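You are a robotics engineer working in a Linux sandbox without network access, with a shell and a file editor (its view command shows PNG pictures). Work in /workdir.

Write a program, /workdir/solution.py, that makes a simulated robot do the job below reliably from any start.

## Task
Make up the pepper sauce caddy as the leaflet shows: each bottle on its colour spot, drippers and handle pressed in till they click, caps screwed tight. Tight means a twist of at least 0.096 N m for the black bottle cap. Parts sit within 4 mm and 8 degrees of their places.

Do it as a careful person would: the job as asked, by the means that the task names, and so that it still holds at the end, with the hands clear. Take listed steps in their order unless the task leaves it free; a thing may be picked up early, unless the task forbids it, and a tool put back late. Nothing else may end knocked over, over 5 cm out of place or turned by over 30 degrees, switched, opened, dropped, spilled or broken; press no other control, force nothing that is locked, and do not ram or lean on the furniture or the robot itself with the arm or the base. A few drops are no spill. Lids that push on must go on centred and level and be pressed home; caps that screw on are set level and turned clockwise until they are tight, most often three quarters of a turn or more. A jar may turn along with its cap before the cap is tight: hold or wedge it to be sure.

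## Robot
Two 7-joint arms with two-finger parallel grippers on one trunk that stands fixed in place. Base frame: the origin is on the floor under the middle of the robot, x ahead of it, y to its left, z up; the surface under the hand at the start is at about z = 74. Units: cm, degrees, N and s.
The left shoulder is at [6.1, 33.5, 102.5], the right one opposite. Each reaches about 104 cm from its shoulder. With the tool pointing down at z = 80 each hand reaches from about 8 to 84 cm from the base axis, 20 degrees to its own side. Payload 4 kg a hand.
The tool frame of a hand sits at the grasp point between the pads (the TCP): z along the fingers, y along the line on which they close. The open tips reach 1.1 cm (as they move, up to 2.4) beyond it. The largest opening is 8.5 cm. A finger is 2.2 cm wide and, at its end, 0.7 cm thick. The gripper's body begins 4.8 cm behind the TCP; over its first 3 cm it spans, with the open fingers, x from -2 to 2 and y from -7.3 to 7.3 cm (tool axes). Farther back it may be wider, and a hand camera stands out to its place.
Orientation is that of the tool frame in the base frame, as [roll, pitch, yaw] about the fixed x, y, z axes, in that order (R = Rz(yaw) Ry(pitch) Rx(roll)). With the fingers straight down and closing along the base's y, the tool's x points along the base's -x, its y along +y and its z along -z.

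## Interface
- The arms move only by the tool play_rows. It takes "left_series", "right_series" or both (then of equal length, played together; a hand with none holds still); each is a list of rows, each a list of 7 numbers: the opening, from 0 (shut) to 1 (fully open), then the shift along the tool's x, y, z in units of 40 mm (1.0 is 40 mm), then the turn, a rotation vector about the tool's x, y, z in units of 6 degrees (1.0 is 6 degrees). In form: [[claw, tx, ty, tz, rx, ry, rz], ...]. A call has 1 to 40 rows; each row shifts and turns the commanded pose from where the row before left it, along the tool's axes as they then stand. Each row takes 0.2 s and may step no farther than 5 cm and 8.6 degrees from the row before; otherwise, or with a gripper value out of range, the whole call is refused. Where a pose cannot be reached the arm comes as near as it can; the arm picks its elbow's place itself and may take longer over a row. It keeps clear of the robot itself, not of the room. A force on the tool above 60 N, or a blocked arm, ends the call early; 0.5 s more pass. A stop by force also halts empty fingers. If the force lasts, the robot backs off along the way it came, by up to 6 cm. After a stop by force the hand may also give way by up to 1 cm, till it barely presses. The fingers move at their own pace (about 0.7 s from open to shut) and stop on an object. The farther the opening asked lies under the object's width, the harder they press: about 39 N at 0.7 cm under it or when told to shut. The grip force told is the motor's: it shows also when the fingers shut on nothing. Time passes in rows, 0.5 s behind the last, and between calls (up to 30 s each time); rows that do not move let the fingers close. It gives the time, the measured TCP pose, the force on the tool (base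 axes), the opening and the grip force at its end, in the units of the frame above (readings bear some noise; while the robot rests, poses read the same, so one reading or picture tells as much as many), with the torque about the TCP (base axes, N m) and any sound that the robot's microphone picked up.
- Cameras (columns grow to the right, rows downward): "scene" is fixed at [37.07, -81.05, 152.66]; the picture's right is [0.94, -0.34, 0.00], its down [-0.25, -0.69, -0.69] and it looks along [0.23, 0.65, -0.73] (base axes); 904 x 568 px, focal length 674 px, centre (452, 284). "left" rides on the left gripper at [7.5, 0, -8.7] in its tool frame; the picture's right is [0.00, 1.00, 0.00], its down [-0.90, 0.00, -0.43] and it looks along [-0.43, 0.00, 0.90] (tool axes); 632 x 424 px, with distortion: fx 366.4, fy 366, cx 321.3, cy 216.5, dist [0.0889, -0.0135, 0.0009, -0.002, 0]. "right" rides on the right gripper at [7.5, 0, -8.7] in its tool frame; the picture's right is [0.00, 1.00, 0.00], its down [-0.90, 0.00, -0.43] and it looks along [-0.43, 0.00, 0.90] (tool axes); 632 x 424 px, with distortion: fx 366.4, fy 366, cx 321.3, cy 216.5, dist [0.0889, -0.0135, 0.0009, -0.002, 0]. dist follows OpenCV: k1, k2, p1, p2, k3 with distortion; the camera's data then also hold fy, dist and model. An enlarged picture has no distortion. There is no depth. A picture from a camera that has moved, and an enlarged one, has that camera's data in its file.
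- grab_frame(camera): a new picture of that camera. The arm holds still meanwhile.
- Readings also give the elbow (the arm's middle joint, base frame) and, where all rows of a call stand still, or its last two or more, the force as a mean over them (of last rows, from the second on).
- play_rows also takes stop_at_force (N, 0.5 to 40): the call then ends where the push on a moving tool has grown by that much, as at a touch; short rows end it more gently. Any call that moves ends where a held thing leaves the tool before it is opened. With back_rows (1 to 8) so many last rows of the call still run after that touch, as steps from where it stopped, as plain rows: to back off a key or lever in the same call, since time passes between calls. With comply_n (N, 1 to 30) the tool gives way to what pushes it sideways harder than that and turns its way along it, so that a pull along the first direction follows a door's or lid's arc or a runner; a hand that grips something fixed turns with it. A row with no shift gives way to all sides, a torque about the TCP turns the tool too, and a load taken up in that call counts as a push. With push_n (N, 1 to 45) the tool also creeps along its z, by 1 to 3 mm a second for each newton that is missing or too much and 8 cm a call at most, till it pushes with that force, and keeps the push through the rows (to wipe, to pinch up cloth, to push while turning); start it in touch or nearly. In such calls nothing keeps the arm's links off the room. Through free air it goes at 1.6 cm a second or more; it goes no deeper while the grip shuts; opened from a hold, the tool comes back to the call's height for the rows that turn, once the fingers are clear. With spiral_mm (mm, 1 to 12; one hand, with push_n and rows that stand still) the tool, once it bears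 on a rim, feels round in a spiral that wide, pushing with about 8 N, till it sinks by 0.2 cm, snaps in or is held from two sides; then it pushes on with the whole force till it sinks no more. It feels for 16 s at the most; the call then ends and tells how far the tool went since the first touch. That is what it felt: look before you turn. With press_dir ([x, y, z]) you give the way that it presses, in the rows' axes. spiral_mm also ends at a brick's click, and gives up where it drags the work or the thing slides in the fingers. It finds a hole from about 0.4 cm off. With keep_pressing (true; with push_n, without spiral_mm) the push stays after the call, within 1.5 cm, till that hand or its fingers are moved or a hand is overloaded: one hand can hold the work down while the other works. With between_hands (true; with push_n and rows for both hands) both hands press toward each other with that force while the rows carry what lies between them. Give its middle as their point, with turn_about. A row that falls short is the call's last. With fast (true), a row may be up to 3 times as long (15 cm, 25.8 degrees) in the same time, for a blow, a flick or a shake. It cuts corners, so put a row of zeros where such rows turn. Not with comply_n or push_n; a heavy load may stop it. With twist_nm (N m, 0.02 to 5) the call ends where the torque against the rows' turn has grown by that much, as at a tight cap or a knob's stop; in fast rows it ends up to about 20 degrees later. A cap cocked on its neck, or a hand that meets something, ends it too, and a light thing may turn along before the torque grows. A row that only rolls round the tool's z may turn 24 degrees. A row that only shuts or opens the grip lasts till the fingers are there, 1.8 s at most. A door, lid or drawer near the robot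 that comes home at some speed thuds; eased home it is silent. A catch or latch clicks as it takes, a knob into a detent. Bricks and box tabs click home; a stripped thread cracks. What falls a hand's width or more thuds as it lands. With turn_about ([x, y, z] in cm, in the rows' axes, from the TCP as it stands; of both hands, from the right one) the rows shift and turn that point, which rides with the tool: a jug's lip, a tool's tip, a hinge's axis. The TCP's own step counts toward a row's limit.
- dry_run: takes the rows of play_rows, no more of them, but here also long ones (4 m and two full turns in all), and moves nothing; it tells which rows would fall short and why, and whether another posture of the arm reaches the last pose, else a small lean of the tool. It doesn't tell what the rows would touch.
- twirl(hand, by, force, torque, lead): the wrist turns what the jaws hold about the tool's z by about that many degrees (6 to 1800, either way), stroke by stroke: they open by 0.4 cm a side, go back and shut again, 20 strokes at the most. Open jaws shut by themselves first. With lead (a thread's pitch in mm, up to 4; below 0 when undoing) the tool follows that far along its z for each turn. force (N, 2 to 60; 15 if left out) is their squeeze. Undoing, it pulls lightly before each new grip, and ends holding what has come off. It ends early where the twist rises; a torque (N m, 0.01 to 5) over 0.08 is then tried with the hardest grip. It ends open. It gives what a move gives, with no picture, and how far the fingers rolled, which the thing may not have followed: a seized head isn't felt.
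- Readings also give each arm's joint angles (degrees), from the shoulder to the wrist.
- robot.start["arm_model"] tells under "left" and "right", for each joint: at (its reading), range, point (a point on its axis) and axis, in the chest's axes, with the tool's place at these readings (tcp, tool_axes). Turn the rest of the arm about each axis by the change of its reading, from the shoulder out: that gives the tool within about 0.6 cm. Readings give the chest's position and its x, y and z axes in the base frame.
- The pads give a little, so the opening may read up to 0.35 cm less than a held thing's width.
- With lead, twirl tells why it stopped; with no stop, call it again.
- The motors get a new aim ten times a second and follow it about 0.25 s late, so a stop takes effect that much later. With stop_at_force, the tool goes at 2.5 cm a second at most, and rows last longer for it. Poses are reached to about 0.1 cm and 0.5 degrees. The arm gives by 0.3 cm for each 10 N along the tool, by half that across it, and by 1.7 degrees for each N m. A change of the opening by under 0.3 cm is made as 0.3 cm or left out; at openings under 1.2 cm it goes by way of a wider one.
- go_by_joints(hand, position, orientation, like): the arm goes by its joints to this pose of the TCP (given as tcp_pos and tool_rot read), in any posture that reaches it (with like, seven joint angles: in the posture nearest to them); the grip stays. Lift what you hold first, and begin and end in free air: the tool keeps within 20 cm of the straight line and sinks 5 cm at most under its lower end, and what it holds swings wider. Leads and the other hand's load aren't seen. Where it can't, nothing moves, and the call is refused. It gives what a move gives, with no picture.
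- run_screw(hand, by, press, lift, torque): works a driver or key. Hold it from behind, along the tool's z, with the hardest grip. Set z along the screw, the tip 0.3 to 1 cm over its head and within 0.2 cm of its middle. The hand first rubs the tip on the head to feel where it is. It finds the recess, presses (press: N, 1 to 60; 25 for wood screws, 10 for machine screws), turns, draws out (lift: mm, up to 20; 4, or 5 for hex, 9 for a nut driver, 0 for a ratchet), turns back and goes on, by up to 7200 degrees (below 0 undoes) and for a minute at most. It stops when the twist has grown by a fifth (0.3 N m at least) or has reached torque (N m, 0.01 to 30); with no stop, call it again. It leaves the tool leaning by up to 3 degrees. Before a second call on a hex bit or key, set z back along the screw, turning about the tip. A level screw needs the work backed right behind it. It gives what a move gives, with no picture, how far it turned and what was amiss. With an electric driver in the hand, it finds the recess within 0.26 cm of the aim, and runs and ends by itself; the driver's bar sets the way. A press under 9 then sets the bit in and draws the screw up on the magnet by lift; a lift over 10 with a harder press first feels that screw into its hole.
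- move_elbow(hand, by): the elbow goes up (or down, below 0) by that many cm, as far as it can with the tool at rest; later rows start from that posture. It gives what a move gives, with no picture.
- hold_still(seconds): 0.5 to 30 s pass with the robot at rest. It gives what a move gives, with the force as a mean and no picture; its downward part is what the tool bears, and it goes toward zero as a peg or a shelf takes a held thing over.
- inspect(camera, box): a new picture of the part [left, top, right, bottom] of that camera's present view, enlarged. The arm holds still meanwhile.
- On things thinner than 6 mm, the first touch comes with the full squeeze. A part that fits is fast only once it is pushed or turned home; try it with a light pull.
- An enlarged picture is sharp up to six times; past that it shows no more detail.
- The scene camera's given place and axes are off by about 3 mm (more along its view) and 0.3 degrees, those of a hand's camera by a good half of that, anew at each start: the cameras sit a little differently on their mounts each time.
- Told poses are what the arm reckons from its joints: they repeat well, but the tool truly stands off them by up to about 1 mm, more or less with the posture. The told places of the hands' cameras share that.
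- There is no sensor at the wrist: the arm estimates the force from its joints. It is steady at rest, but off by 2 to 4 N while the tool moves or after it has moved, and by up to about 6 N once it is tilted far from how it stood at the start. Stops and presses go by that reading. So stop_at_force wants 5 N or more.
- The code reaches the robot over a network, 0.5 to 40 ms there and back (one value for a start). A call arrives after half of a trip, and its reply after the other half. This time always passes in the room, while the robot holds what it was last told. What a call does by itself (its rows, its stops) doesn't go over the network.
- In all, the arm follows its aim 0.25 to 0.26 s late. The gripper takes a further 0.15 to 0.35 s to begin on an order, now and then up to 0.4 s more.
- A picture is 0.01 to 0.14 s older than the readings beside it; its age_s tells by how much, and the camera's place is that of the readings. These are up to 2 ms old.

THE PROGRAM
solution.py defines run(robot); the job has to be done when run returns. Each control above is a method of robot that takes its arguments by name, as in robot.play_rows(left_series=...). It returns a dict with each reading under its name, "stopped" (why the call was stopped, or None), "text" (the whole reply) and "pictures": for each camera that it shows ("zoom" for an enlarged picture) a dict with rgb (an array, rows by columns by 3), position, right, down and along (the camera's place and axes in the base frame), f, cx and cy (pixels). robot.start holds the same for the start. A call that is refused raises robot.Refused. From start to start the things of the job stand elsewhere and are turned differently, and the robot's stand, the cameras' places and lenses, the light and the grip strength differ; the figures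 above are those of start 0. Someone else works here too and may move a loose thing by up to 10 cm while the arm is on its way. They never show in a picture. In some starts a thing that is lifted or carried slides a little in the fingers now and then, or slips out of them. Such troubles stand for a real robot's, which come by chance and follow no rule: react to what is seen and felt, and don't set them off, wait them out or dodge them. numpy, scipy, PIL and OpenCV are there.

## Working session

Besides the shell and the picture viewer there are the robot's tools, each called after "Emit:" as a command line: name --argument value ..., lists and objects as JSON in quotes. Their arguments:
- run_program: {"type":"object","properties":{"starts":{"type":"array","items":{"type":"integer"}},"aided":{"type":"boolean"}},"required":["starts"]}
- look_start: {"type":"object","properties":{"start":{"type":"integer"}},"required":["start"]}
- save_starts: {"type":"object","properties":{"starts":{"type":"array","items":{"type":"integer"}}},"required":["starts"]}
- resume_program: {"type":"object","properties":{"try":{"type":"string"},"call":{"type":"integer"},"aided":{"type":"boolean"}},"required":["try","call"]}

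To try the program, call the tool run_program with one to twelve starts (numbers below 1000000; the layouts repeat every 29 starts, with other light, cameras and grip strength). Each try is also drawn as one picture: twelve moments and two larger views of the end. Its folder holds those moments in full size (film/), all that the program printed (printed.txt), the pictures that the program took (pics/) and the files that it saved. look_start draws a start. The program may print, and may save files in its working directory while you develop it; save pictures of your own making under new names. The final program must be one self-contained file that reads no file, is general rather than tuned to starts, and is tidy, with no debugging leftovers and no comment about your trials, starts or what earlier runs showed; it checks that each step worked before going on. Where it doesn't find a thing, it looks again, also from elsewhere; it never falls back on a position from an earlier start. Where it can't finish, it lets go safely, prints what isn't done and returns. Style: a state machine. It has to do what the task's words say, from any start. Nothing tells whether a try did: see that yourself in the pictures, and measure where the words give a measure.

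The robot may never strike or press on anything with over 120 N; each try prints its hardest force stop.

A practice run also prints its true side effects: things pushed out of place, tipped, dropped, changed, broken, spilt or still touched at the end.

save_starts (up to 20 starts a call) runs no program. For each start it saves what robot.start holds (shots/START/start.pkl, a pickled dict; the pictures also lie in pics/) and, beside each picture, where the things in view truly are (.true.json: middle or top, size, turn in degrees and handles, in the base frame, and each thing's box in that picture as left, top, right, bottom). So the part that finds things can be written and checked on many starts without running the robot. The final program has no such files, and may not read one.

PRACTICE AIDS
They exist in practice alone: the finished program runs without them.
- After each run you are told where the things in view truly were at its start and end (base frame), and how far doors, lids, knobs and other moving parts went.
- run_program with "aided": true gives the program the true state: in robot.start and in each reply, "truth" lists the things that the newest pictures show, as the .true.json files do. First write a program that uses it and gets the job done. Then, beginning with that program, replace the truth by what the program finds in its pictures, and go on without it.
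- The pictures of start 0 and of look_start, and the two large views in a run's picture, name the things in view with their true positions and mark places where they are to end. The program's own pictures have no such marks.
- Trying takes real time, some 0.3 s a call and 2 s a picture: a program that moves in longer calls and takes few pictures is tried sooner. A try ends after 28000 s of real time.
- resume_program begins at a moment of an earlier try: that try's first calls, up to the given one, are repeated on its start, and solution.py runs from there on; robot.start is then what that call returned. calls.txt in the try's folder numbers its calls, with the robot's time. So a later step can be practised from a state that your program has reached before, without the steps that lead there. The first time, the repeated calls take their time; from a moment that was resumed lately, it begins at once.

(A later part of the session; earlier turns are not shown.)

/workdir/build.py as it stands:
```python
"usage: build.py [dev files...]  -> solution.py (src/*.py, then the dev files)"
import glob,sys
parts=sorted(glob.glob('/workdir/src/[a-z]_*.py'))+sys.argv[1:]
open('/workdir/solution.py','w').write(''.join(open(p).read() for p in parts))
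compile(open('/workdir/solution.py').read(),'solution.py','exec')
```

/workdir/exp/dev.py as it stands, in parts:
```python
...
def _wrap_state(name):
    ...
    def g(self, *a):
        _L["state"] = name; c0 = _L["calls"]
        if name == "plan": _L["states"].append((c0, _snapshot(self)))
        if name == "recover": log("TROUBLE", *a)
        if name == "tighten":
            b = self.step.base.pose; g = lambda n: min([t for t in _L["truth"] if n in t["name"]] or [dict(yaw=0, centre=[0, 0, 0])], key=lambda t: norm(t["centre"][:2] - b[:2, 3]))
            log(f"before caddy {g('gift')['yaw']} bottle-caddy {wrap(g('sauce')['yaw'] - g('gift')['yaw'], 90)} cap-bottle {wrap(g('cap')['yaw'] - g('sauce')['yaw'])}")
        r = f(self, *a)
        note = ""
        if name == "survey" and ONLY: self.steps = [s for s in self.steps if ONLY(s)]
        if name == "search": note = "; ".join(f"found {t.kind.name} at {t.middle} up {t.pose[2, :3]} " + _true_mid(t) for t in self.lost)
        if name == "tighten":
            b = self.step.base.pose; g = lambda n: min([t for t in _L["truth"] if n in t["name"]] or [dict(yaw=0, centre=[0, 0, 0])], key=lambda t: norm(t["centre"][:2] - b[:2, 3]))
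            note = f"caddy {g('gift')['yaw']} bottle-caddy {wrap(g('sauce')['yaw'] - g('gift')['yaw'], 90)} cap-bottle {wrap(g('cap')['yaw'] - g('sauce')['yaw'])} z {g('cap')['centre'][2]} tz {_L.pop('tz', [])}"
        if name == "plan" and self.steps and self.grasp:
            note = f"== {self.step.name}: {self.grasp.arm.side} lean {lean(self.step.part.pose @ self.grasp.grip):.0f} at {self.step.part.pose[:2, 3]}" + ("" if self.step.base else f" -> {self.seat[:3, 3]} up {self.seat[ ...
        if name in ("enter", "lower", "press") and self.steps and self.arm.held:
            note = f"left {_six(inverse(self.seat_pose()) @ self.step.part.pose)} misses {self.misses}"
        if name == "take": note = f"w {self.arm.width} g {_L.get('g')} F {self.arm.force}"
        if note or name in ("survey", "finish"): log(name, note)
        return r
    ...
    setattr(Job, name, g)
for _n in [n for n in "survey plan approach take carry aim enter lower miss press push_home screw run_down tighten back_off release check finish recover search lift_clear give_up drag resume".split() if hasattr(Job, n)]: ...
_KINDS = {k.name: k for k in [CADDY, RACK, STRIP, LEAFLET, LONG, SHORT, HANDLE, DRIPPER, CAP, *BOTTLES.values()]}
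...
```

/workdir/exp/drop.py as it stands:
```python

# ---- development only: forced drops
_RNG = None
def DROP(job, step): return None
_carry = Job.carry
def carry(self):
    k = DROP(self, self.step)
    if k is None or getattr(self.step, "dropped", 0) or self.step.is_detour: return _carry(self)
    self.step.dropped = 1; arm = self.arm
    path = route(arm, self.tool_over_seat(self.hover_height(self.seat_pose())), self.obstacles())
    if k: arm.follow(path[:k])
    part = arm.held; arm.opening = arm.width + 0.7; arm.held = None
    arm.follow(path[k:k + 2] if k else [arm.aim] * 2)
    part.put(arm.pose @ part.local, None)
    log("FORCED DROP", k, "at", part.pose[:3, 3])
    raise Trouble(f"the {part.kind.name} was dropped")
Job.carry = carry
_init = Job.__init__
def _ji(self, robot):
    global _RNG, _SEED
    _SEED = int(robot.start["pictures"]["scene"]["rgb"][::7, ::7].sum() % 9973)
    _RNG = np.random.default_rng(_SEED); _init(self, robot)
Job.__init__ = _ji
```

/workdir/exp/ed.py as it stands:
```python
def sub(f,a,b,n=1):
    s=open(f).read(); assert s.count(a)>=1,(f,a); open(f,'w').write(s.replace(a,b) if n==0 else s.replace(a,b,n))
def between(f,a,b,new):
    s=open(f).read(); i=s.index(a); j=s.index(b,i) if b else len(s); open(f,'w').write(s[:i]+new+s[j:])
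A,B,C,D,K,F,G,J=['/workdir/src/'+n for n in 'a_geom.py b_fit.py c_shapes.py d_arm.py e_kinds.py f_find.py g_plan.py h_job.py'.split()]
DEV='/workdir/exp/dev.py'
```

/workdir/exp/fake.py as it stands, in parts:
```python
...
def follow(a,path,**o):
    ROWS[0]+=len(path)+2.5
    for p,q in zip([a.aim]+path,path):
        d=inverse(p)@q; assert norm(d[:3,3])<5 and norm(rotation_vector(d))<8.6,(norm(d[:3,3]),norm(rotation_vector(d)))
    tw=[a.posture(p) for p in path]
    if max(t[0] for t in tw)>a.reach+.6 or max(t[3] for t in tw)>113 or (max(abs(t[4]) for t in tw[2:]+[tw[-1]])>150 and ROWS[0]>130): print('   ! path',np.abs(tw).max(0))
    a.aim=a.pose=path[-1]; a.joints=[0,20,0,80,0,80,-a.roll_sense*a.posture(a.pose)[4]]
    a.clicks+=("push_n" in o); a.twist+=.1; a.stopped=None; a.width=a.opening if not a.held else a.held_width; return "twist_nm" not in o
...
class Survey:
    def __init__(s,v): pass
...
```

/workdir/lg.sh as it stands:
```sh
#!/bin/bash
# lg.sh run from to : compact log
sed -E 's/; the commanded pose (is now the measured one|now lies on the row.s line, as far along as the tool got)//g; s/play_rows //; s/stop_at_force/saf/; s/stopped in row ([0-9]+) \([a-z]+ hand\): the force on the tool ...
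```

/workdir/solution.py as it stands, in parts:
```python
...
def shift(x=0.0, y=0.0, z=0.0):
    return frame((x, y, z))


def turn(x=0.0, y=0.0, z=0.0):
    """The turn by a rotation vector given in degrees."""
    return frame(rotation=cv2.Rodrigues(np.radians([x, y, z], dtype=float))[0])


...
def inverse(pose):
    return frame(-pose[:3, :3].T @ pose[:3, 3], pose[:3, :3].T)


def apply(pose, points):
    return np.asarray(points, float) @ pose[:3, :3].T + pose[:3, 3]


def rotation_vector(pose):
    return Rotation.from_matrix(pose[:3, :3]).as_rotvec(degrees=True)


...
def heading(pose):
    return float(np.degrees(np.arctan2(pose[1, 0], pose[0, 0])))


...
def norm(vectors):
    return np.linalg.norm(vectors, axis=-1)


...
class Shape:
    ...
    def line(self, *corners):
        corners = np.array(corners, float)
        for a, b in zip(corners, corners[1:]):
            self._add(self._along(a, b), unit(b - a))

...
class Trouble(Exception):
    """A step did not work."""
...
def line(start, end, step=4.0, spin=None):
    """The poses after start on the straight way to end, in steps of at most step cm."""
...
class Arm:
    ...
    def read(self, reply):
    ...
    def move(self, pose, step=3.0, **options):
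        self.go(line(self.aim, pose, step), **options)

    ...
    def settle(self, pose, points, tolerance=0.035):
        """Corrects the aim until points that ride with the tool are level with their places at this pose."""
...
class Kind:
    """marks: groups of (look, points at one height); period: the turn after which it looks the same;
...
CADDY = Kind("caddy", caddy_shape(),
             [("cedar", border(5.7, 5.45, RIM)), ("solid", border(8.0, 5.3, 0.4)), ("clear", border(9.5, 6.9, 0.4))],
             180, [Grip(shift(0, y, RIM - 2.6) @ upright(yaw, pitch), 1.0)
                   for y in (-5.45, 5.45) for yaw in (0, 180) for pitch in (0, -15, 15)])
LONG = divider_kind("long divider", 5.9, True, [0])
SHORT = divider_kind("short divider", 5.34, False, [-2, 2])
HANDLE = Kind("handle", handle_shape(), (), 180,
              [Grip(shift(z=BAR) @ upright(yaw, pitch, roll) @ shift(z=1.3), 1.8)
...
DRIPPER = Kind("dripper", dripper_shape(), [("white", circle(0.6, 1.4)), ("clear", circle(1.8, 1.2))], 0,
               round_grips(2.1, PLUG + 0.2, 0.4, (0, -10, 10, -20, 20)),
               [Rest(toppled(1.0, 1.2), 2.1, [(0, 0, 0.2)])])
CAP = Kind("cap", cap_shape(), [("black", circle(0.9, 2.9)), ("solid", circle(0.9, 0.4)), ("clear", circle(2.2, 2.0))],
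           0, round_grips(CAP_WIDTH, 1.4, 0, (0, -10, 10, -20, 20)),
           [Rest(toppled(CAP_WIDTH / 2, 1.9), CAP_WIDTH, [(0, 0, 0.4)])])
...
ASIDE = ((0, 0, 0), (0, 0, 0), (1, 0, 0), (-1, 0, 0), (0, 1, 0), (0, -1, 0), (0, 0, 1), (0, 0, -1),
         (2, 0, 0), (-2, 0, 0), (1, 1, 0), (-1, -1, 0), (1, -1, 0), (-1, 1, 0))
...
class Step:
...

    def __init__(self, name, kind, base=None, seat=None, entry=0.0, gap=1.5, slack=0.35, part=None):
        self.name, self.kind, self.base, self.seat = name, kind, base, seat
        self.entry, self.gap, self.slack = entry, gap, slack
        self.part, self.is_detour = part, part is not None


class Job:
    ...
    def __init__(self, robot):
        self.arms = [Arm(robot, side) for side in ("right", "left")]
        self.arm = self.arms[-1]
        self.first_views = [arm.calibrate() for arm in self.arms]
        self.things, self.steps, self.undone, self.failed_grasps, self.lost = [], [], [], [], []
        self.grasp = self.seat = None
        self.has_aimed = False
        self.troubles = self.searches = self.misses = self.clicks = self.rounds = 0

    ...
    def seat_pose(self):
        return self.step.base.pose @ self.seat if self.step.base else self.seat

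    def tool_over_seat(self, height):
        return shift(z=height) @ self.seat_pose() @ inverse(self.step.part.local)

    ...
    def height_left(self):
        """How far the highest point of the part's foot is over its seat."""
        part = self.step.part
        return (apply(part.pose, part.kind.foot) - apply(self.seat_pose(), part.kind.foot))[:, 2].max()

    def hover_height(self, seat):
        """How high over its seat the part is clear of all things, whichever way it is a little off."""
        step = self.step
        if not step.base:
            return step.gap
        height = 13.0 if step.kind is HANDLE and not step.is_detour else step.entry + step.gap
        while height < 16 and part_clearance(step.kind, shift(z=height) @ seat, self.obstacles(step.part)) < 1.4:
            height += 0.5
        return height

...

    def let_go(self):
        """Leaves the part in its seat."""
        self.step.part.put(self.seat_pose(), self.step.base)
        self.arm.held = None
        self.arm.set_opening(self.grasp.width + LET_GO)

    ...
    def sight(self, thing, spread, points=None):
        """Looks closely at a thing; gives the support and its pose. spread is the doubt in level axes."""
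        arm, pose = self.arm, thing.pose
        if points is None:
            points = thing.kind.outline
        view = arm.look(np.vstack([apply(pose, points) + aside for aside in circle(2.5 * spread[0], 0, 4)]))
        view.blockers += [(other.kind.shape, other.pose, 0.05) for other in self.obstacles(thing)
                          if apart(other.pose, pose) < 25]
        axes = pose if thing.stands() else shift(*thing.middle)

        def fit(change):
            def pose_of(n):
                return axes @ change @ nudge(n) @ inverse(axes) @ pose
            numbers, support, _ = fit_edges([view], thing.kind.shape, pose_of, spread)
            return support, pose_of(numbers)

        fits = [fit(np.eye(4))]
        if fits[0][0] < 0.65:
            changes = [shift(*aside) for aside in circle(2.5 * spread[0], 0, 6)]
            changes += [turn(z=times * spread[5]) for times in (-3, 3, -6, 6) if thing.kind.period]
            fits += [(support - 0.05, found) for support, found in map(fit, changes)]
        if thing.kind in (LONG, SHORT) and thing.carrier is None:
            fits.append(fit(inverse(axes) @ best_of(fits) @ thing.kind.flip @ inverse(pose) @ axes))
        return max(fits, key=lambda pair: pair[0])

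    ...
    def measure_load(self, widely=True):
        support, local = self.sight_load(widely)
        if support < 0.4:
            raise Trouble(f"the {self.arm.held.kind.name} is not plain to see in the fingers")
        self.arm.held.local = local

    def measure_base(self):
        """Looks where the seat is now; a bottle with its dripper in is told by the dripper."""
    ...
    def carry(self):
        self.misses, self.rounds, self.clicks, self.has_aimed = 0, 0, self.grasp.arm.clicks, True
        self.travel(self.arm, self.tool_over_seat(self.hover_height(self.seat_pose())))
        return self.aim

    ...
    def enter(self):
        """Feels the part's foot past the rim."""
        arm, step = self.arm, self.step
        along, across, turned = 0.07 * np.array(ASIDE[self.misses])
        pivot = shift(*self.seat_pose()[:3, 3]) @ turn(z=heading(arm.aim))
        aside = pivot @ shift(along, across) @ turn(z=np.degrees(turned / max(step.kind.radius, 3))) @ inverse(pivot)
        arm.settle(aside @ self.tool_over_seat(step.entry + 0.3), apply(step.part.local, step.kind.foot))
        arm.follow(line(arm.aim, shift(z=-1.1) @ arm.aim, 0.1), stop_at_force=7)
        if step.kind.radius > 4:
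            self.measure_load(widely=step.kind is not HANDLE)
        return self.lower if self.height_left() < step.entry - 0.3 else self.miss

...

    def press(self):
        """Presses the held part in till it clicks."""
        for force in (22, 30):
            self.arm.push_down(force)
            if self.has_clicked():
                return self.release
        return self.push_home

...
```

```bash
cd /workdir && sed -n 296,316p src/h_job.py; cat src/b_fit.py | sed -n 1,240p
```

```text
                found += [Thing(part, home, found[0]) for part, home in IN_RACK.items()]
            for thing in found:
                survey.explain(thing)
            things += found
        caddy = things[1]
        spots, floor = survey.spots(caddy), shift(z=FLOOR)
        self.things, self.troubles = things, 0
        bottles = [self.all_of(BOTTLES[colour])[0] for colour in COLOURS]
        if max(norm(caddy.pose[:2, 3] - arm.shoulder[:2]) for arm in self.arms) > EASY_REACH:
            self.steps.append(Step("caddy brought nearer", CADDY))
        self.steps += [Step("long divider", LONG, caddy, floor, RIM - FLOOR, 2.0),
                       Step("short divider", SHORT, caddy, floor @ turn(z=90), RIM - FLOOR, 2.0)]
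        self.steps += [Step(colour + " bottle", BOTTLES[colour], caddy, shift(*spots[colour]), RIM - FLOOR, 2.0)
                       for colour in COLOURS]
        self.steps += [Step("dripper of the " + bottle.kind.name, DRIPPER, bottle, shift(z=MOUTH - PLUG),
                            PLUG, 3.0, 0.45) for bottle in bottles]
        self.steps += [Step("cap of the " + bottle.kind.name, CAP, bottle, shift(z=COLLAR + 0.1), 2.4, 4.5, 1.8)
                       for bottle in bottles]
        self.steps.append(Step("handle", HANDLE, caddy, floor, SOCKET_TOP - FLOOR, 1.0, 0.6))
        return self.plan



# ----------------------------------------------------------------------------
# Shapes, pictures, and the fit of a shape's edges to pictures
# ----------------------------------------------------------------------------

class Shape:
    """A rigid thing: the edges that show in a picture, and its solids (glass hides nothing)."""

    def __init__(self, spacing):
        self.spacing = spacing
        self.points, self.tangents = np.zeros((0, 3)), np.zeros((0, 3))
        self.rods, self.boxes, self.drums, self.glass = [], [], [], []

    def _add(self, points, tangents):
        self.points = np.vstack([self.points, points])
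        self.tangents = np.vstack([self.tangents, np.broadcast_to(tangents, points.shape)])

    def _along(self, a, b):
        count = max(1, int(norm(b - a) / self.spacing))
        return a + np.outer((np.arange(count) + 1) / (count + 1), b - a)

    def line(self, *corners):
        corners = np.array(corners, float)
        for a, b in zip(corners, corners[1:]):
            self._add(self._along(a, b), unit(b - a))

    def ring(self, centre, radius, u=X, v=Y, count=12):
        count = max(count, int(2 * np.pi * radius / self.spacing))
        angles = np.linspace(0, 2 * np.pi, count, endpoint=False)[:, None]
        self._add(centre + radius * (np.cos(angles) * u + np.sin(angles) * v),
                  np.cos(angles) * v - np.sin(angles) * u)

    def rod(self, a, b, radius):
        """The two outlines of a cylinder, which depend on where it is seen from."""
        a, b = np.array(a, float), np.array(b, float)
        self.rods.append((self._along(a, b), unit(b - a), radius))

    def box(self, a, b):
        self.boxes.append((np.minimum(a, b), np.maximum(a, b)))

    def block(self, a, b):
        """A box whose top shows its four edges."""
        self.box(a, b)
        self.line((a[0], a[1], b[2]), (b[0], a[1], b[2]), b, (a[0], b[1], b[2]), (a[0], a[1], b[2]))

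    def drum(self, radius, bottom, top):
        self.drums.append((radius, bottom, top))

    def edges(self, eye):
        points, tangents = [self.points], [self.tangents]
        for axis_points, axis, radius in self.rods:
            across = eye - axis_points[0]
            across -= axis * (across @ axis)
            cosine = min(0.99, radius / max(norm(across), 1e-6))
            for side in (-1, 1):
                sideways = side * np.sqrt(1 - cosine ** 2) * np.cross(axis, unit(across))
                points.append(axis_points + radius * (cosine * unit(across) + sideways))
                tangents.append(np.broadcast_to(axis, axis_points.shape))
        return np.vstack(points), np.vstack(tangents)

    def hides(self, points, eye, grow=-0.02):
        """Which of the points the solids hide from the eye (all in the shape's frame)."""
        ray = eye - points
        ray = np.where(np.abs(ray) < 1e-9, 1e-9, ray)
        hidden = np.zeros(len(points), bool)
        for low, high in self.boxes:
            a, b = (low - grow - points) / ray, (high + grow - points) / ray
            enter, leave = np.minimum(a, b).max(1), np.maximum(a, b).min(1)
            hidden |= np.maximum(enter, 0) < np.minimum(leave, 1)
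        for radius, bottom, top in self.drums:
            a, b = (bottom - grow - points[:, 2]) / ray[:, 2], (top + grow - points[:, 2]) / ray[:, 2]
            enter, leave = np.maximum(np.minimum(a, b), 0), np.minimum(np.maximum(a, b), 1)
            nearest = -(points[:, :2] * ray[:, :2]).sum(1) / (ray[:, :2] ** 2).sum(1)
            nearest = np.minimum(np.maximum(nearest, enter), leave)
            hidden |= (enter < leave) & (norm(points[:, :2] + nearest[:, None] * ray[:, :2]) < radius + grow)
        return hidden

    def distance(self, points):
        """How far each point is from the nearest solid (below zero inside it)."""
        beyond = [np.abs(points - (low + high) / 2) - (high - low) / 2 for low, high in self.boxes]
        beyond += [np.stack([norm(points[..., :2]) - radius,
                             np.abs(points[..., 2] - (bottom + top) / 2) - (top - bottom) / 2], -1)
                   for radius, bottom, top in self.drums + self.glass]
        return np.min([norm(np.maximum(b, 0)) + np.minimum(b.max(-1), 0) for b in beyond], 0)

    def clouds(self, count=2):
        """For each solid, points on its outside."""
        angles = np.radians(np.arange(0, 360, 45))
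        return ([lattice(*np.linspace(low, high, count).T) for low, high in self.boxes]
                + [np.array([(radius * np.cos(a), radius * np.sin(a), z) for a in angles for z in (bottom, top)])
                   for radius, bottom, top in self.drums + self.glass])


class View:
    """A picture with its camera's pose (x right, y down, z along) and what stands in the way."""

    def __init__(self, picture, mount=np.eye(4)):
        axes = np.array([picture[k] for k in ("right", "down", "along")], float).T
        self.told = frame(picture["position"], Rotation.from_matrix(axes).as_matrix())
        self.pose = self.told @ mount
        self.rgb = picture["rgb"].astype(np.float32)
        self.focal = np.array([picture["f"], picture.get("fy", picture["f"])], float)
        self.centre = np.array([picture["cx"], picture["cy"]], float) - 0.5
        self.distortion = picture.get("dist")
        self.size = np.array(self.rgb.shape[1::-1])
        self.blockers = []

    @property
    def eye(self):
        return self.pose[:3, 3]

    def seen_from(self, pose):
        """The same view with its poses given in another frame."""
        view, back = copy.copy(self), inverse(pose)
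        view.pose = back @ self.pose
        view.blockers = [(shape, back @ at, grow) for shape, at, grow in self.blockers]
        return view

    def project(self, points):
        local = (points - self.eye) @ self.pose[:3, :3]
        xy = np.clip(local[..., :2] / np.maximum(local[..., 2:], 1e-3), -1.6, 1.6)
        if self.distortion is not None:
            k1, k2, p1, p2, k3 = self.distortion
            x, y, r2 = xy[..., 0], xy[..., 1], np.minimum((xy ** 2).sum(-1), 2.0)
            gain = 1 + r2 * (k1 + r2 * (k2 + r2 * k3))
            xy = np.stack([x * gain + 2 * p1 * x * y + p2 * (r2 + 2 * x * x),
                           y * gain + p1 * (r2 + 2 * y * y) + 2 * p2 * x * y], -1)
        return xy * self.focal + self.centre

    def scale(self, point):
        """Pixels per cm at a point."""
        return self.focal[0] / max(1.0, (point - self.eye) @ self.pose[:3, 2])

    def inside(self, pixels, margin=2):
        return ((pixels >= margin) & (pixels < self.size - 1 - margin)).all(-1)

    def sees(self, points, margin=2):
        seen = self.inside(self.project(points), margin)
        for shape, pose, grow in self.blockers:
            back = inverse(pose)
            seen[seen] = ~shape.hides(apply(back, points[seen]), apply(back, self.eye), grow)
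        return seen

    def sample(self, pixels, image=None):
        flat = pixels.reshape(len(pixels), -1, 2).astype(np.float32)
        image = self.rgb if image is None else image
        values = cv2.remap(image, flat, None, cv2.INTER_LINEAR, borderMode=cv2.BORDER_REPLICATE)
        return values.reshape(pixels.shape[:-1] + image.shape[2:])


class EdgeProbe:
    """How strong an edge is at each distance across a shape's expected edges in one picture."""

    STEPS = 24

    def __init__(self, view, shape, pose, span):
        eye = apply(inverse(pose), view.eye)
        local, tangents = shape.edges(eye)
        points = apply(pose, local)
        pixels = view.project(points)
        scale = view.scale(points.mean(0))
        along = (view.project(points + 0.01 * tangents @ pose[:3, :3].T) - pixels) / (0.01 * scale)
        keep = view.sees(points, 5) & ~shape.hides(local, eye) & (norm(along) > 0.2)
        self.view, self.local, self.pixels, self.keep = view, local[keep], pixels[keep], keep
        self.count = int(keep.sum())
        self.step = max(0.5, span * scale / self.STEPS)
        self.pixel = 1 / scale
        along = unit(along[keep])
        self.normal = along[:, ::-1] * [1, -1]
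        if not self.count:
            return
        across = np.arange(-self.STEPS - 6, self.STEPS + 7) * self.step
        width = np.linspace(-1, 1, 7) * min(5.0, 0.25 * shape.spacing * scale)
        grid = (self.pixels[:, None, None] + across[:, None, None] * self.normal[:, None, None]
                + width[:, None] * along[:, None, None])
        profile = view.sample(grid).mean(2)
        profile = cv2.GaussianBlur(profile, (9, 1), max(0.8, 1.0 / self.step))
        slope = norm(profile[:, 2:] - profile[:, :-2]) / (2 * min(self.step, 1.0))
        slope = slope[:, 4:-4] * 120 / (60 + profile[:, 5:-5].mean(2))
        left, middle, right = slope[:, :-2], slope[:, 1:-1], slope[:, 2:]
        is_peak = (middle >= left) & (middle > right)
        between = 0.5 * (left - right) / np.minimum(left + right - 2 * middle, -1e-6)
        self.places = (np.arange(-self.STEPS, self.STEPS + 1) + between * is_peak) * self.step * self.pixel
        self.strength = is_peak * middle ** 2 / (middle ** 2 + 5.0 ** 2)

    def offsets(self, pose):
        """How far (cm) the edges of the shape in this pose lie across from the probed ones."""
        return ((self.view.project(apply(pose, self.local)) - self.pixels) * self.normal).sum(1) * self.pixel


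def fit_edges(views, shape, pose_of, spread, tolerance=0.03, start=None):
    """Fits pose_of(numbers) to the pictures; spread is the doubt about each number.

    Gives the numbers, the share of the edges that the pictures bear out, and the numbers' doubt."""
    spread = np.array(spread, float)
    numbers = np.zeros(len(spread)) if start is None else np.array(start, float)
    trials = np.random.default_rng(0).normal(size=(1500, len(spread)))
    support, doubt = 0.0, spread
    for stage, span in enumerate((None, 6 * tolerance, 4 * tolerance)):
        pose = pose_of(numbers)
        moved = [pose_of(numbers + step) for step in np.diag(spread * 0.01)]
        if span is None:
            corners = shape.edges(10 * Z)[0]
            reach = norm(np.hstack([apply(m, corners) - apply(pose, corners) for m in moved]))
            span = max(8 * tolerance, 200 * np.percentile(reach, 75))
        probes = [p for p in (EdgeProbe(v, shape, pose, span) for v in views) if p.count]
        if sum(p.count for p in probes) < 8:
            return numbers, 0.0, spread
        slopes = np.vstack([np.stack([p.offsets(m) * 100 for m in moved], 1) for p in probes])
        places, strength = np.vstack([p.places for p in probes]), np.vstack([p.strength for p in probes])
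        sharp = np.concatenate([np.full(p.count, max(tolerance, 0.9 * p.pixel)) for p in probes])
        prior, change = numbers / spread, np.zeros(len(spread))
        if stage == 0:
            cell = np.concatenate([np.full(p.count, p.step * p.pixel) for p in probes])
            rows = np.arange(len(cell))
            for size, blur in ((1.0, 3.0), (0.4, 1.8), (0.15, 1.2)):
                field = np.pad(cv2.GaussianBlur(strength, (13, 1), blur), ((0, 0), (1, 1)))
                guesses = change + size * trials * (np.arange(len(trials)) > 0)[:, None]
                columns = np.rint(guesses @ slopes.T / cell).astype(int) + EdgeProbe.STEPS + 1
                score = field[rows, np.clip(columns, 0, field.shape[1] - 1)].mean(1)
                change = guesses[np.argmax(score * np.exp(-0.01 * norm(prior + guesses) ** 2))]
        for widen in (2.5, 2.0, 1.5, 1.2, 1.0, 1.0):
            misses = places - (slopes @ change)[:, None]
            pull = strength * np.exp(-0.5 * (misses / (widen * sharp[:, None])) ** 2)
            best = np.arange(len(pull)), pull.argmax(1)
            weight = pull[best] / (1.5 * sharp) ** 2
            normal = slopes.T @ (slopes * weight[:, None]) + np.eye(len(spread))
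            change = change + np.linalg.solve(normal, slopes.T @ (weight * misses[best]) - prior - change)
        numbers = numbers + change * spread
        support, doubt = float(pull[best].mean()), np.sqrt(np.diag(np.linalg.inv(normal))) * spread
    return numbers, support, doubt


def best_of(fits):
    """Of several (support, pose), the pose that the pictures bear out best."""
    return max(fits, key=lambda fit: fit[0])[1]
```

```bash
cd /workdir && ./lg.sh 016_start3 19 40 200; ./lg.sh 016_start2 18 31 200;  ./lg.sh 016_start8 8 22 200
```

```text
[62 100s] plan == short divider: left lean 0 at [60.54 23. ]
[65 103s] #8 see short divider sup 0.63 [0.03 0.09 0.01 -0.17 0 0.18] true short dar d[-0.13 -0.02 -0.01] yaw-0 tilt0
[69 112s] take w 0.79 F [-1.1 1.1 -1.1]
[72 116s] #9 load short divider sup 0.60 [-0.09 -0.09 0.12 -0.07 -1.42 0.23] true short dar d[-0.1 -0.15 0.12] yaw0 tilt0
[73 116s] #10 see caddy sup 0.78 [0.04 -0.14 -0.01 0 0 0.05] true gift cadd d[-0.12 0.02 -0.02] yaw0 tilt0
[80 123s] {'saf': 7} off [0.11 0.1 0.38] F [-1. 1.2 -1.7] T [-0.12 -0.34 -0.04] w 0.79 | STOP11 | 
[81 123s] #11 load short divider sup 0.62 [0.01 -0.02 0 -0.03 0.6 0.01] true short dar d[-0.12 -0.1 -0.07] yaw0 tilt3
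[81 123s] enter left [-0.01 0.1 3.95 0.11 -0.78 0.17] misses 0
[82 126s] {'saf': 9} off [0.01 0.01 2.33] F [-0.1 -1.2 -0.1] T [0.15 -0.05 0.23] w 0.79 | STOP9 | 
[82 126s] lower left [-0.02 0.1 1.9 0.01 -0.78 0.26] misses 0
[84 128s] #12 load short divider sup 0.42 [1.32 0 -1.07 -0.06 10.31 0.12] true short dar d[-0.09 1.12 -1.68] yaw0 tilt18
[85 128s] #13 see caddy sup 0.78 [0.07 -0.11 0.02 0 0 0 ] true gift cadd d[-0.09 0.02 -0.03] yaw0 tilt0
[95 137s] #14 load short divider sup 0.52 [-0.58 0.08 -0.29 -0.84 2.42 -0.6 ] true short dar d[0 0.2 -0.99] yaw-1 tilt8
[95 137s] enter left [-0.53 -0.09 4.06 -1.18 -2.82 0.83] misses 1
[98 139s] #15 load short divider sup 0.63 [0.08 -0.08 0.37 1.18 4.23 0.27] true short dar d[-0.13 0.23 -0.72] yaw-0 tilt8
[99 139s] #16 see caddy sup 0.31 [-0.06 -0.13 0.01 0 0 0.68] true gift cadd d[-0.13 1.16 -0.05] yaw-0 tilt0
[100 139s] #17 see caddy sup 0.74 [-0.07 1.03 -0.01 0 0 0.79] true gift cadd d[-0.12 -0.01 -0.02] yaw-1 tilt0
[108 148s] #18 load short divider sup 0.69 [-0.09 -0.01 -0.05 0.01 -0.71 -0.65] true short dar d[-0.07 -0.1 -0.08] yaw-0 tilt1
[108 148s] enter left [0.01 -0.04 3.56 0.01 0.97 0.59] misses 2
[109 152s] {'saf': 9} off [-0.04 -0.05 0.39] F [-1.4 1.5 1. ] T [-0.11 -0.3 -0.1 ] w 0.79 | STOP18 | 
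[109 152s] lower left [0 -0.03 0.03 0.01 1.07 0.59] misses 2
[112 155s] #19 see short divider sup 0.90 [0.08 -0.06 -0.13 0.13 -0.02 0.24] true long pale d[-0.06 -0.02 0.1 ] yaw0 tilt0
[65 104s] plan == short divider: left lean 10 at [67.7 26.16]
[68 109s] #8 see short divider sup 0.60 [0.09 0.1 -0.03 0.03 0 0.04] true short dar d[0.01 0.14 0.03] yaw-0 tilt0
[72 118s] take w 0.81 F [1.6 0.9 -1.6]
[75 123s] #9 load short divider sup 0.64 [-0.07 0.01 0.12 0.11 -0.19 -0.15] true short dar d[0.03 0 0.07] yaw0 tilt0
[76 123s] #10 see caddy sup 0.79 [-0.13 -0.01 0 0 0 -0.02] true gift cadd d[0.03 0.07 0 ] yaw0 tilt0
[83 131s] {'saf': 7} off [-0.07 -0.03 0.69] F [0.1 1.6 -1.8] T [-0.11 0.15 -0.07] w 0.81 | STOP9 | 
[84 131s] #11 load short divider sup 0.67 [-0.05 -0.01 0.03 0.01 -0.28 0.1 ] true short dar d[0.02 0.07 0.09] yaw0 tilt0
[84 131s] enter left [-0.05 0.09 4.31 0 0.68 0.11] misses 0
[86 132s] #12 load short divider sup 0.64 [-0.04 -0.01 0.01 0.1 -0.25 -0.14] true short dar d[0.02 0.04 0.07] yaw-0 tilt0
[87 132s] #13 see caddy sup 0.81 [0.03 0.01 -0.02 0 0 -0.02] true gift cadd d[-0.01 0.07 0.02] yaw0 tilt0
[95 140s] #14 load short divider sup 0.69 [0.04 -0.01 0.01 -0.07 -0.17 0.27] true short dar d[0.05 0.04 0 ] yaw0 tilt1
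[95 140s] enter left [-0.05 0.01 3.52 -0.14 0.5 -0.02] misses 1
[96 145s] lower left [0. 0.02 -0.05 -0.14 0.9 -0.02] misses 1
[99 148s] #15 see short divider sup 0.84 [0.02 -0.05 0.02 0 0.2 0.2 ] true long pale d[0.05 0.07 0 ] yaw0 tilt0
[42 74s] plan == long divider: left lean 10 at [67.1 22.17]
[47 88s] #3 see long divider sup 0.85 [0.04 -0.04 -0.07 -0.09 0 0.13] true long pale d[0.04 -0.02 0.07] yaw-0 tilt0
[51 94s] take w 0.81 F [0.1 1.5 -0.7]
[54 98s] #4 load long divider sup 0.80 [-0.13 0 0.14 0.4 -0.31 -0.06] true long pale d[0.09 0.02 0.08] yaw0 tilt0
[55 98s] #5 see caddy sup 0.85 [0.11 -0.2 -0.03 0 0 0.33] true gift cadd d[-0.01 0.07 0.03] yaw-0 tilt0
[62 106s] {'saf': 7} off [0.12 -0.1 0.79] F [0. 0.5 1.3] T [0.18 0.14 0.04] w 0.81 | STOP7 | 
[63 106s] #6 load long divider sup 0.79 [-0.03 0.04 0.06 -0.08 -0.21 0.07] true long pale d[0.06 0.04 0.1 ] yaw-0 tilt0
[63 106s] enter left [-0.02 -0.09 4.34 -0.08 0.32 0.07] misses 0
[65 107s] #7 load long divider sup 0.79 [0.01 0 0. -0.11 -0.13 -0.01] true long pale d[0.07 0.07 0.07] yaw-0 tilt0
[66 107s] #8 see caddy sup 0.84 [-0.01 0.04 -0.01 0 0 -0.03] true gift cadd d[0.01 0.1 0.05] yaw-0 tilt0
[74 114s] #9 load long divider sup 0.84 [0.05 -0.01 -0.1 -0.18 0.25 -0.07] true long pale d[0.04 0.1 -0.01] yaw-0 tilt0
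[74 114s] enter left [0.06 0.04 3.66 -0.16 -0.1 0.1 ] misses 1
[75 119s] {'saf': 9} off [0. 0.04 0.37] F [0.2 -0.4 1.5] T [0.39 0.29 -0.01] w 0.81 | STOP18 | 
[75 119s] lower left [0.1 0.06 0.02 -0.16 0 0.1 ] misses 1
[78 121s] #10 see long divider sup 0.92 [0.08 0 -0.03 0 0.12 0.14] true long pale d[0.04 0.04 0.08] yaw-0 tilt0
```

```bash
cd /workdir && cp -r src tmp/src_019 && cat > /tmp/e.py <<'EOF'
exec(open('/workdir/exp/ed.py').read())
sub(J,'''    def __init__(self, name, kind, base=None, seat=None, entry=0.0, gap=1.5, slack=0.35, part=None):
        self.name, self.kind, self.base, self.seat = name, kind, base, seat
        self.entry, self.gap, self.slack = entry, gap, slack
        self.part, self.is_detour = part, part is not None
''','''    def __init__(self, name, kind, base=None, seat=None, entry=0.0, gap=2.5, slack=0.35, part=None):
        self.name, self.kind, self.base, self.seat = name, kind, base, seat
        self.entry, self.gap, self.slack = entry, gap, slack
        self.part, self.is_detour = part, part is not None
        self.misses = 0
''')
sub(J,"self.troubles = self.searches = self.misses = self.clicks = self.rounds = 0","self.troubles = self.searches = self.clicks = self.rounds = 0")
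sub(J,"self.misses, self.rounds, self.clicks, self.has_aimed = 0, 0, self.grasp.arm.clicks, True","self.rounds, self.clicks, self.has_aimed = 0, self.grasp.arm.clicks, True")
sub(J,'''        if not step.base:
            return self.lower
        self.measure_base()
''','''        if not step.base:
            return self.set_down
        if step.kind in DIVIDERS and norm(rotation_vector(step.part.local @ self.grasp.grip)) > 6:
            raise Trouble(f"the {step.kind.name} has swung in the fingers")
        self.measure_base()
''')
between(J,'''        along, across, turned = 0.07''','''    def press(self):''','''        along, across, turned = 0.07 * np.array(ASIDE[step.misses % len(ASIDE)])
        pivot = shift(*self.seat_pose()[:3, 3]) @ turn(z=heading(arm.aim))
        aside = pivot @ shift(along, across) @ turn(z=np.degrees(turned / max(step.kind.radius, 3))) @ inverse(pivot)
        arm.settle(aside @ self.tool_over_seat(step.entry + 0.3), apply(step.part.local, step.kind.foot))
        is_free = arm.follow(line(arm.aim, shift(z=-1.1) @ arm.aim, 0.1), stop_at_force=7)
        if step.kind.radius > 4:
            if not is_free:
                return self.miss
            self.measure_load(widely=step.kind is not HANDLE)
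        return self.lower if self.height_left() < step.entry - 0.3 else self.miss

    def lower(self):
        step = self.step
        self.descend(step.slack + 0.2, 0.35)
        if self.height_left() > step.slack:
            return self.miss
        if step.is_detour:
            return self.release
        return {DRIPPER: self.press, HANDLE: self.push_home, CAP: self.screw}.get(step.kind, self.release)

    def set_down(self):
        step = self.step
        self.arm.settle(self.tool_over_seat(step.gap), apply(step.part.local, step.kind.outline), 0.08)
        self.descend(0.8, 1.0)
        return self.release

    def miss(self):
        """Lifts the part off the rim for another try; now and then it is to be taken afresh."""
        step = self.step
        step.misses += 1
        self.arm.move(shift(z=self.hover_height(self.seat_pose()) - self.height_left()) @ self.arm.pose, 1.0)
        if step.misses % (3 if step.kind in DIVIDERS else 7) == 0:
            raise Trouble(f"the {step.kind.name} does not go in")
        return self.aim

''')
sub(J,'''    def let_go(self):''','''    def descend(self, slowly_from, beyond):
        """Lowers the part till it touches, but no farther than that beyond its seat."""
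        start, left = self.arm.aim, self.height_left()
        near, end = (shift(z=-way) @ start for way in (max(0.0, left - slowly_from), left + beyond))
        self.arm.follow(line(start, near, 0.35) + line(near, end, 0.1), stop_at_force=9)

    def let_go(self):''')
sub(J,"if thing.kind in (LONG, SHORT) and thing.carrier is None:","if thing.kind in DIVIDERS and thing.carrier is None:")
sub(K,'''HANDLE = Kind(''','''DIVIDERS = (LONG, SHORT)
HANDLE = Kind(''')
sub(DEV,'''misses {self.misses}"''','''misses {self.step.misses}"''')
sub(DEV,'''enter lower miss''','''enter lower set_down miss''')
sub(DEV,'''("enter", "lower", "press")''','''("enter", "lower", "press", "set_down")''')
EOF
python3 /tmp/e.py && python3 build.py && grep -n "misses" solution.py | grep -v "places\|pull\|weight"; cat exp/short.py; cat exp/data.py | head -40; cat exp/fake.py | head -60
```

```text
1399:        self.misses = 0
1758:        along, across, turned = 0.07 * np.array(ASIDE[step.misses % len(ASIDE)])
1787:        step.misses += 1
1789:        if step.misses % (3 if step.kind in DIVIDERS else 7) == 0:
ONLY = lambda s: s.kind in (CADDY, LONG, SHORT, HANDLE) or "brown" in s.name
SIDE_LOOK = True
ONLY = lambda s: s.kind not in (CADDY, DRIPPER, CAP) or "brown" in s.name
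def DROP(job, step):
    if step.kind is LONG and _SEED % 2: return None
    return int(_RNG.choice([0, 0, 1, 2, 3] if step.kind in (LONG, SHORT, HANDLE) else [1, 2, 3, 4]))
def relocate(self, lost, survey): pass
def resume(self):
    self.things.remove(self.step.part); step = self.steps.pop(0); self.troubles = 0
    if step.kind is LONG: self.steps.pop(0)
    return self.plan
Job.relocate, Job.resume = relocate, resume
"kinematic dry run of the planner on true layouts (no pictures, no physics)"
exec(open('/workdir/exp/lib.py').read())
import time
NAME={'gift caddy':CADDY,'short dark divider':RACK,'dripper rack':STRIP,'white dripper':DRIPPER,'black bottle cap':CAP,**{c+' sauce bottle':BOTTLES[c] for c in COLOURS}}
LEAF={0:(86,-21,16),1:(89,-17,-5),2:(88,-2,17),3:(83,-7,-12),4:(87,-6,6),5:(87,-14,-3),6:(86,-15,13),7:(79,-16,-6),9:(93,-8,-1),11:(83,-2,-15),12:(84,-4,-11),13:(90,6,3)}
class R: 
    class Refused(Exception): pass
ROWS=[0]
def follow(a,path,**o):
    ROWS[0]+=len(path)+2.5
    for p,q in zip([a.aim]+path,path):
        d=inverse(p)@q; assert norm(d[:3,3])<5 and norm(rotation_vector(d))<8.6,(norm(d[:3,3]),norm(rotation_vector(d)))
    tw=[a.posture(p) for p in path]
    if max(t[0] for t in tw)>a.reach+.6 or max(t[3] for t in tw)>113 or (max(abs(t[4]) for t in tw[2:]+[tw[-1]])>150 and ROWS[0]>130): print('   ! path',np.abs(tw).max(0))
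    a.aim=a.pose=path[-1]; a.joints=[0,20,0,80,0,80,-a.roll_sense*a.posture(a.pose)[4]]
    a.clicks+=("push_n" in o); a.twist+=.1; a.stopped=None; a.width=a.opening if not a.held else a.held_width; return "twist_nm" not in o
Arm.can_follow=lambda a,p:True; Arm.follow=follow; Arm.unwind=lambda a,p:None; Arm.calibrate=lambda a:None; Arm.twist=0; Arm.look=lambda a,p=None:None; Arm.call=lambda *a,**k:None
def so(a,w): a.opening=w; a.width=max(w,J.grasp.width)
Arm.set_opening=so
Job.sight=lambda j,t,s,p=None:(1,t.pose); Job.sight_load=lambda j,w=0:(1,j.arm.held.local)
class Survey:
    def __init__(s,v): pass
    def explain(s,t): pass
    def find(s,k):
        if k is LEAFLET: x,y,a=LEAF.get(S,(88,-10,0)); return shift(x,y,74)@turn(z=a)
        for t in TR:
            if NAME.get(t['name']) is k: TR.remove(t); p=tpose(t); p[2,3]=74; return p
        if k is STRIP: return shift(65,-37,74)@turn(z=90)
    def spots(s,c): return {k:np.array([a*2.7,b*2.7,.8]) for k,(a,b) in dict(green=(-1,1),brown=(1,1),red=(-1,-1),yellow=(1,-1)).items()}
op=Job.plan
def plan(j):
    t=time.time(); r=op(j)
    if j.steps:
        g=j.grasp; OUT.append(f"{j.step.kind.name[:3]}:{g.arm.side[0]}{lean(g.grip):.0f}/{g.strain():.1f}/{g.crowding(j.obstacles()):.1f}"+(f"({time.time()-t:.0f}s)" if time.time()-t>3 else '')+(f"->{j.seat[:2,3]}" if j.step.kind is CADDY else ''))
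    return r
Job.plan=plan
for S in map(int,sys.argv[1:]):
    r=R(); r.start=start(S); TR=survey_views(S)[1] if S in SURV else truth(S); OUT=[]; ROWS[0]=0
    J=Job(r); t0=time.time(); J.run(); print(S,' '.join(OUT),f'rows {ROWS[0]*.2:.0f}s cpu {time.time()-t0:.0f}')
```

```bash
cd /workdir && cat > exp/drops1.py <<'EOF'
ONLY = lambda s: s.kind in (CADDY, LONG, SHORT, HANDLE) or "brown" in s.name or s.name == "green bottle"
def DROP(job, step):
    if step.kind is CADDY: return None
    chance = 1.0 if "bottle" in step.kind.name else 0.7 if step.kind is HANDLE else 0.5
    if _RNG.random() > chance: return None
    return int(_RNG.choice([0, 0, 1, 2, 3] if step.kind in (LONG, SHORT, HANDLE) else [1, 2, 3, 4]))
EOF
python3 build.py && python3 exp/fake.py 0 3 2>&1 | tail -5; python3 build.py exp/dev.py exp/drop.py exp/drops1.py; python3 -c "
import solution"
```

```text
0 cad:l0/0.0/0.0->[ 42. -10.] lon:l0/0.6/0.4 sho:l0/0.1/2.2 bro:l12/0.3/0.0 gre:l0/0.0/0.0 yel:l0/0.0/0.0 red:l0/0.0/0.0 dri:r0/0.0/0.6 dri:r0/0.0/0.6 dri:r10/0.2/0.7 dri:r10/0.3/0.7 cap:r0/0.0/0.0 cap:r0/0.2/0.0 cap:r0/0.0/0.0 cap:r0/0.3/0.0 han:l20/1.3/0.0 rows 475s cpu 7
3 cad:l0/0.0/0.0->[54.  2.] lon:l0/0.0/0.4 sho:l0/0.7/2.2 bro:l12/0.4/0.0 gre:l12/0.3/0.0 yel:l0/0.0/0.0 red:l0/0.0/0.0 dri:l0/0.0/0.6 dri:l10/0.5/0.7 dri:r0/0.0/0.6 dri:r0/0.5/0.6 cap:r0/0.0/0.0 cap:r0/0.2/0.0 cap:r0/0.0/0.0 cap:r0/0.4/0.0 han:l23/1.3/0.0 rows 469s cpu 8
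```

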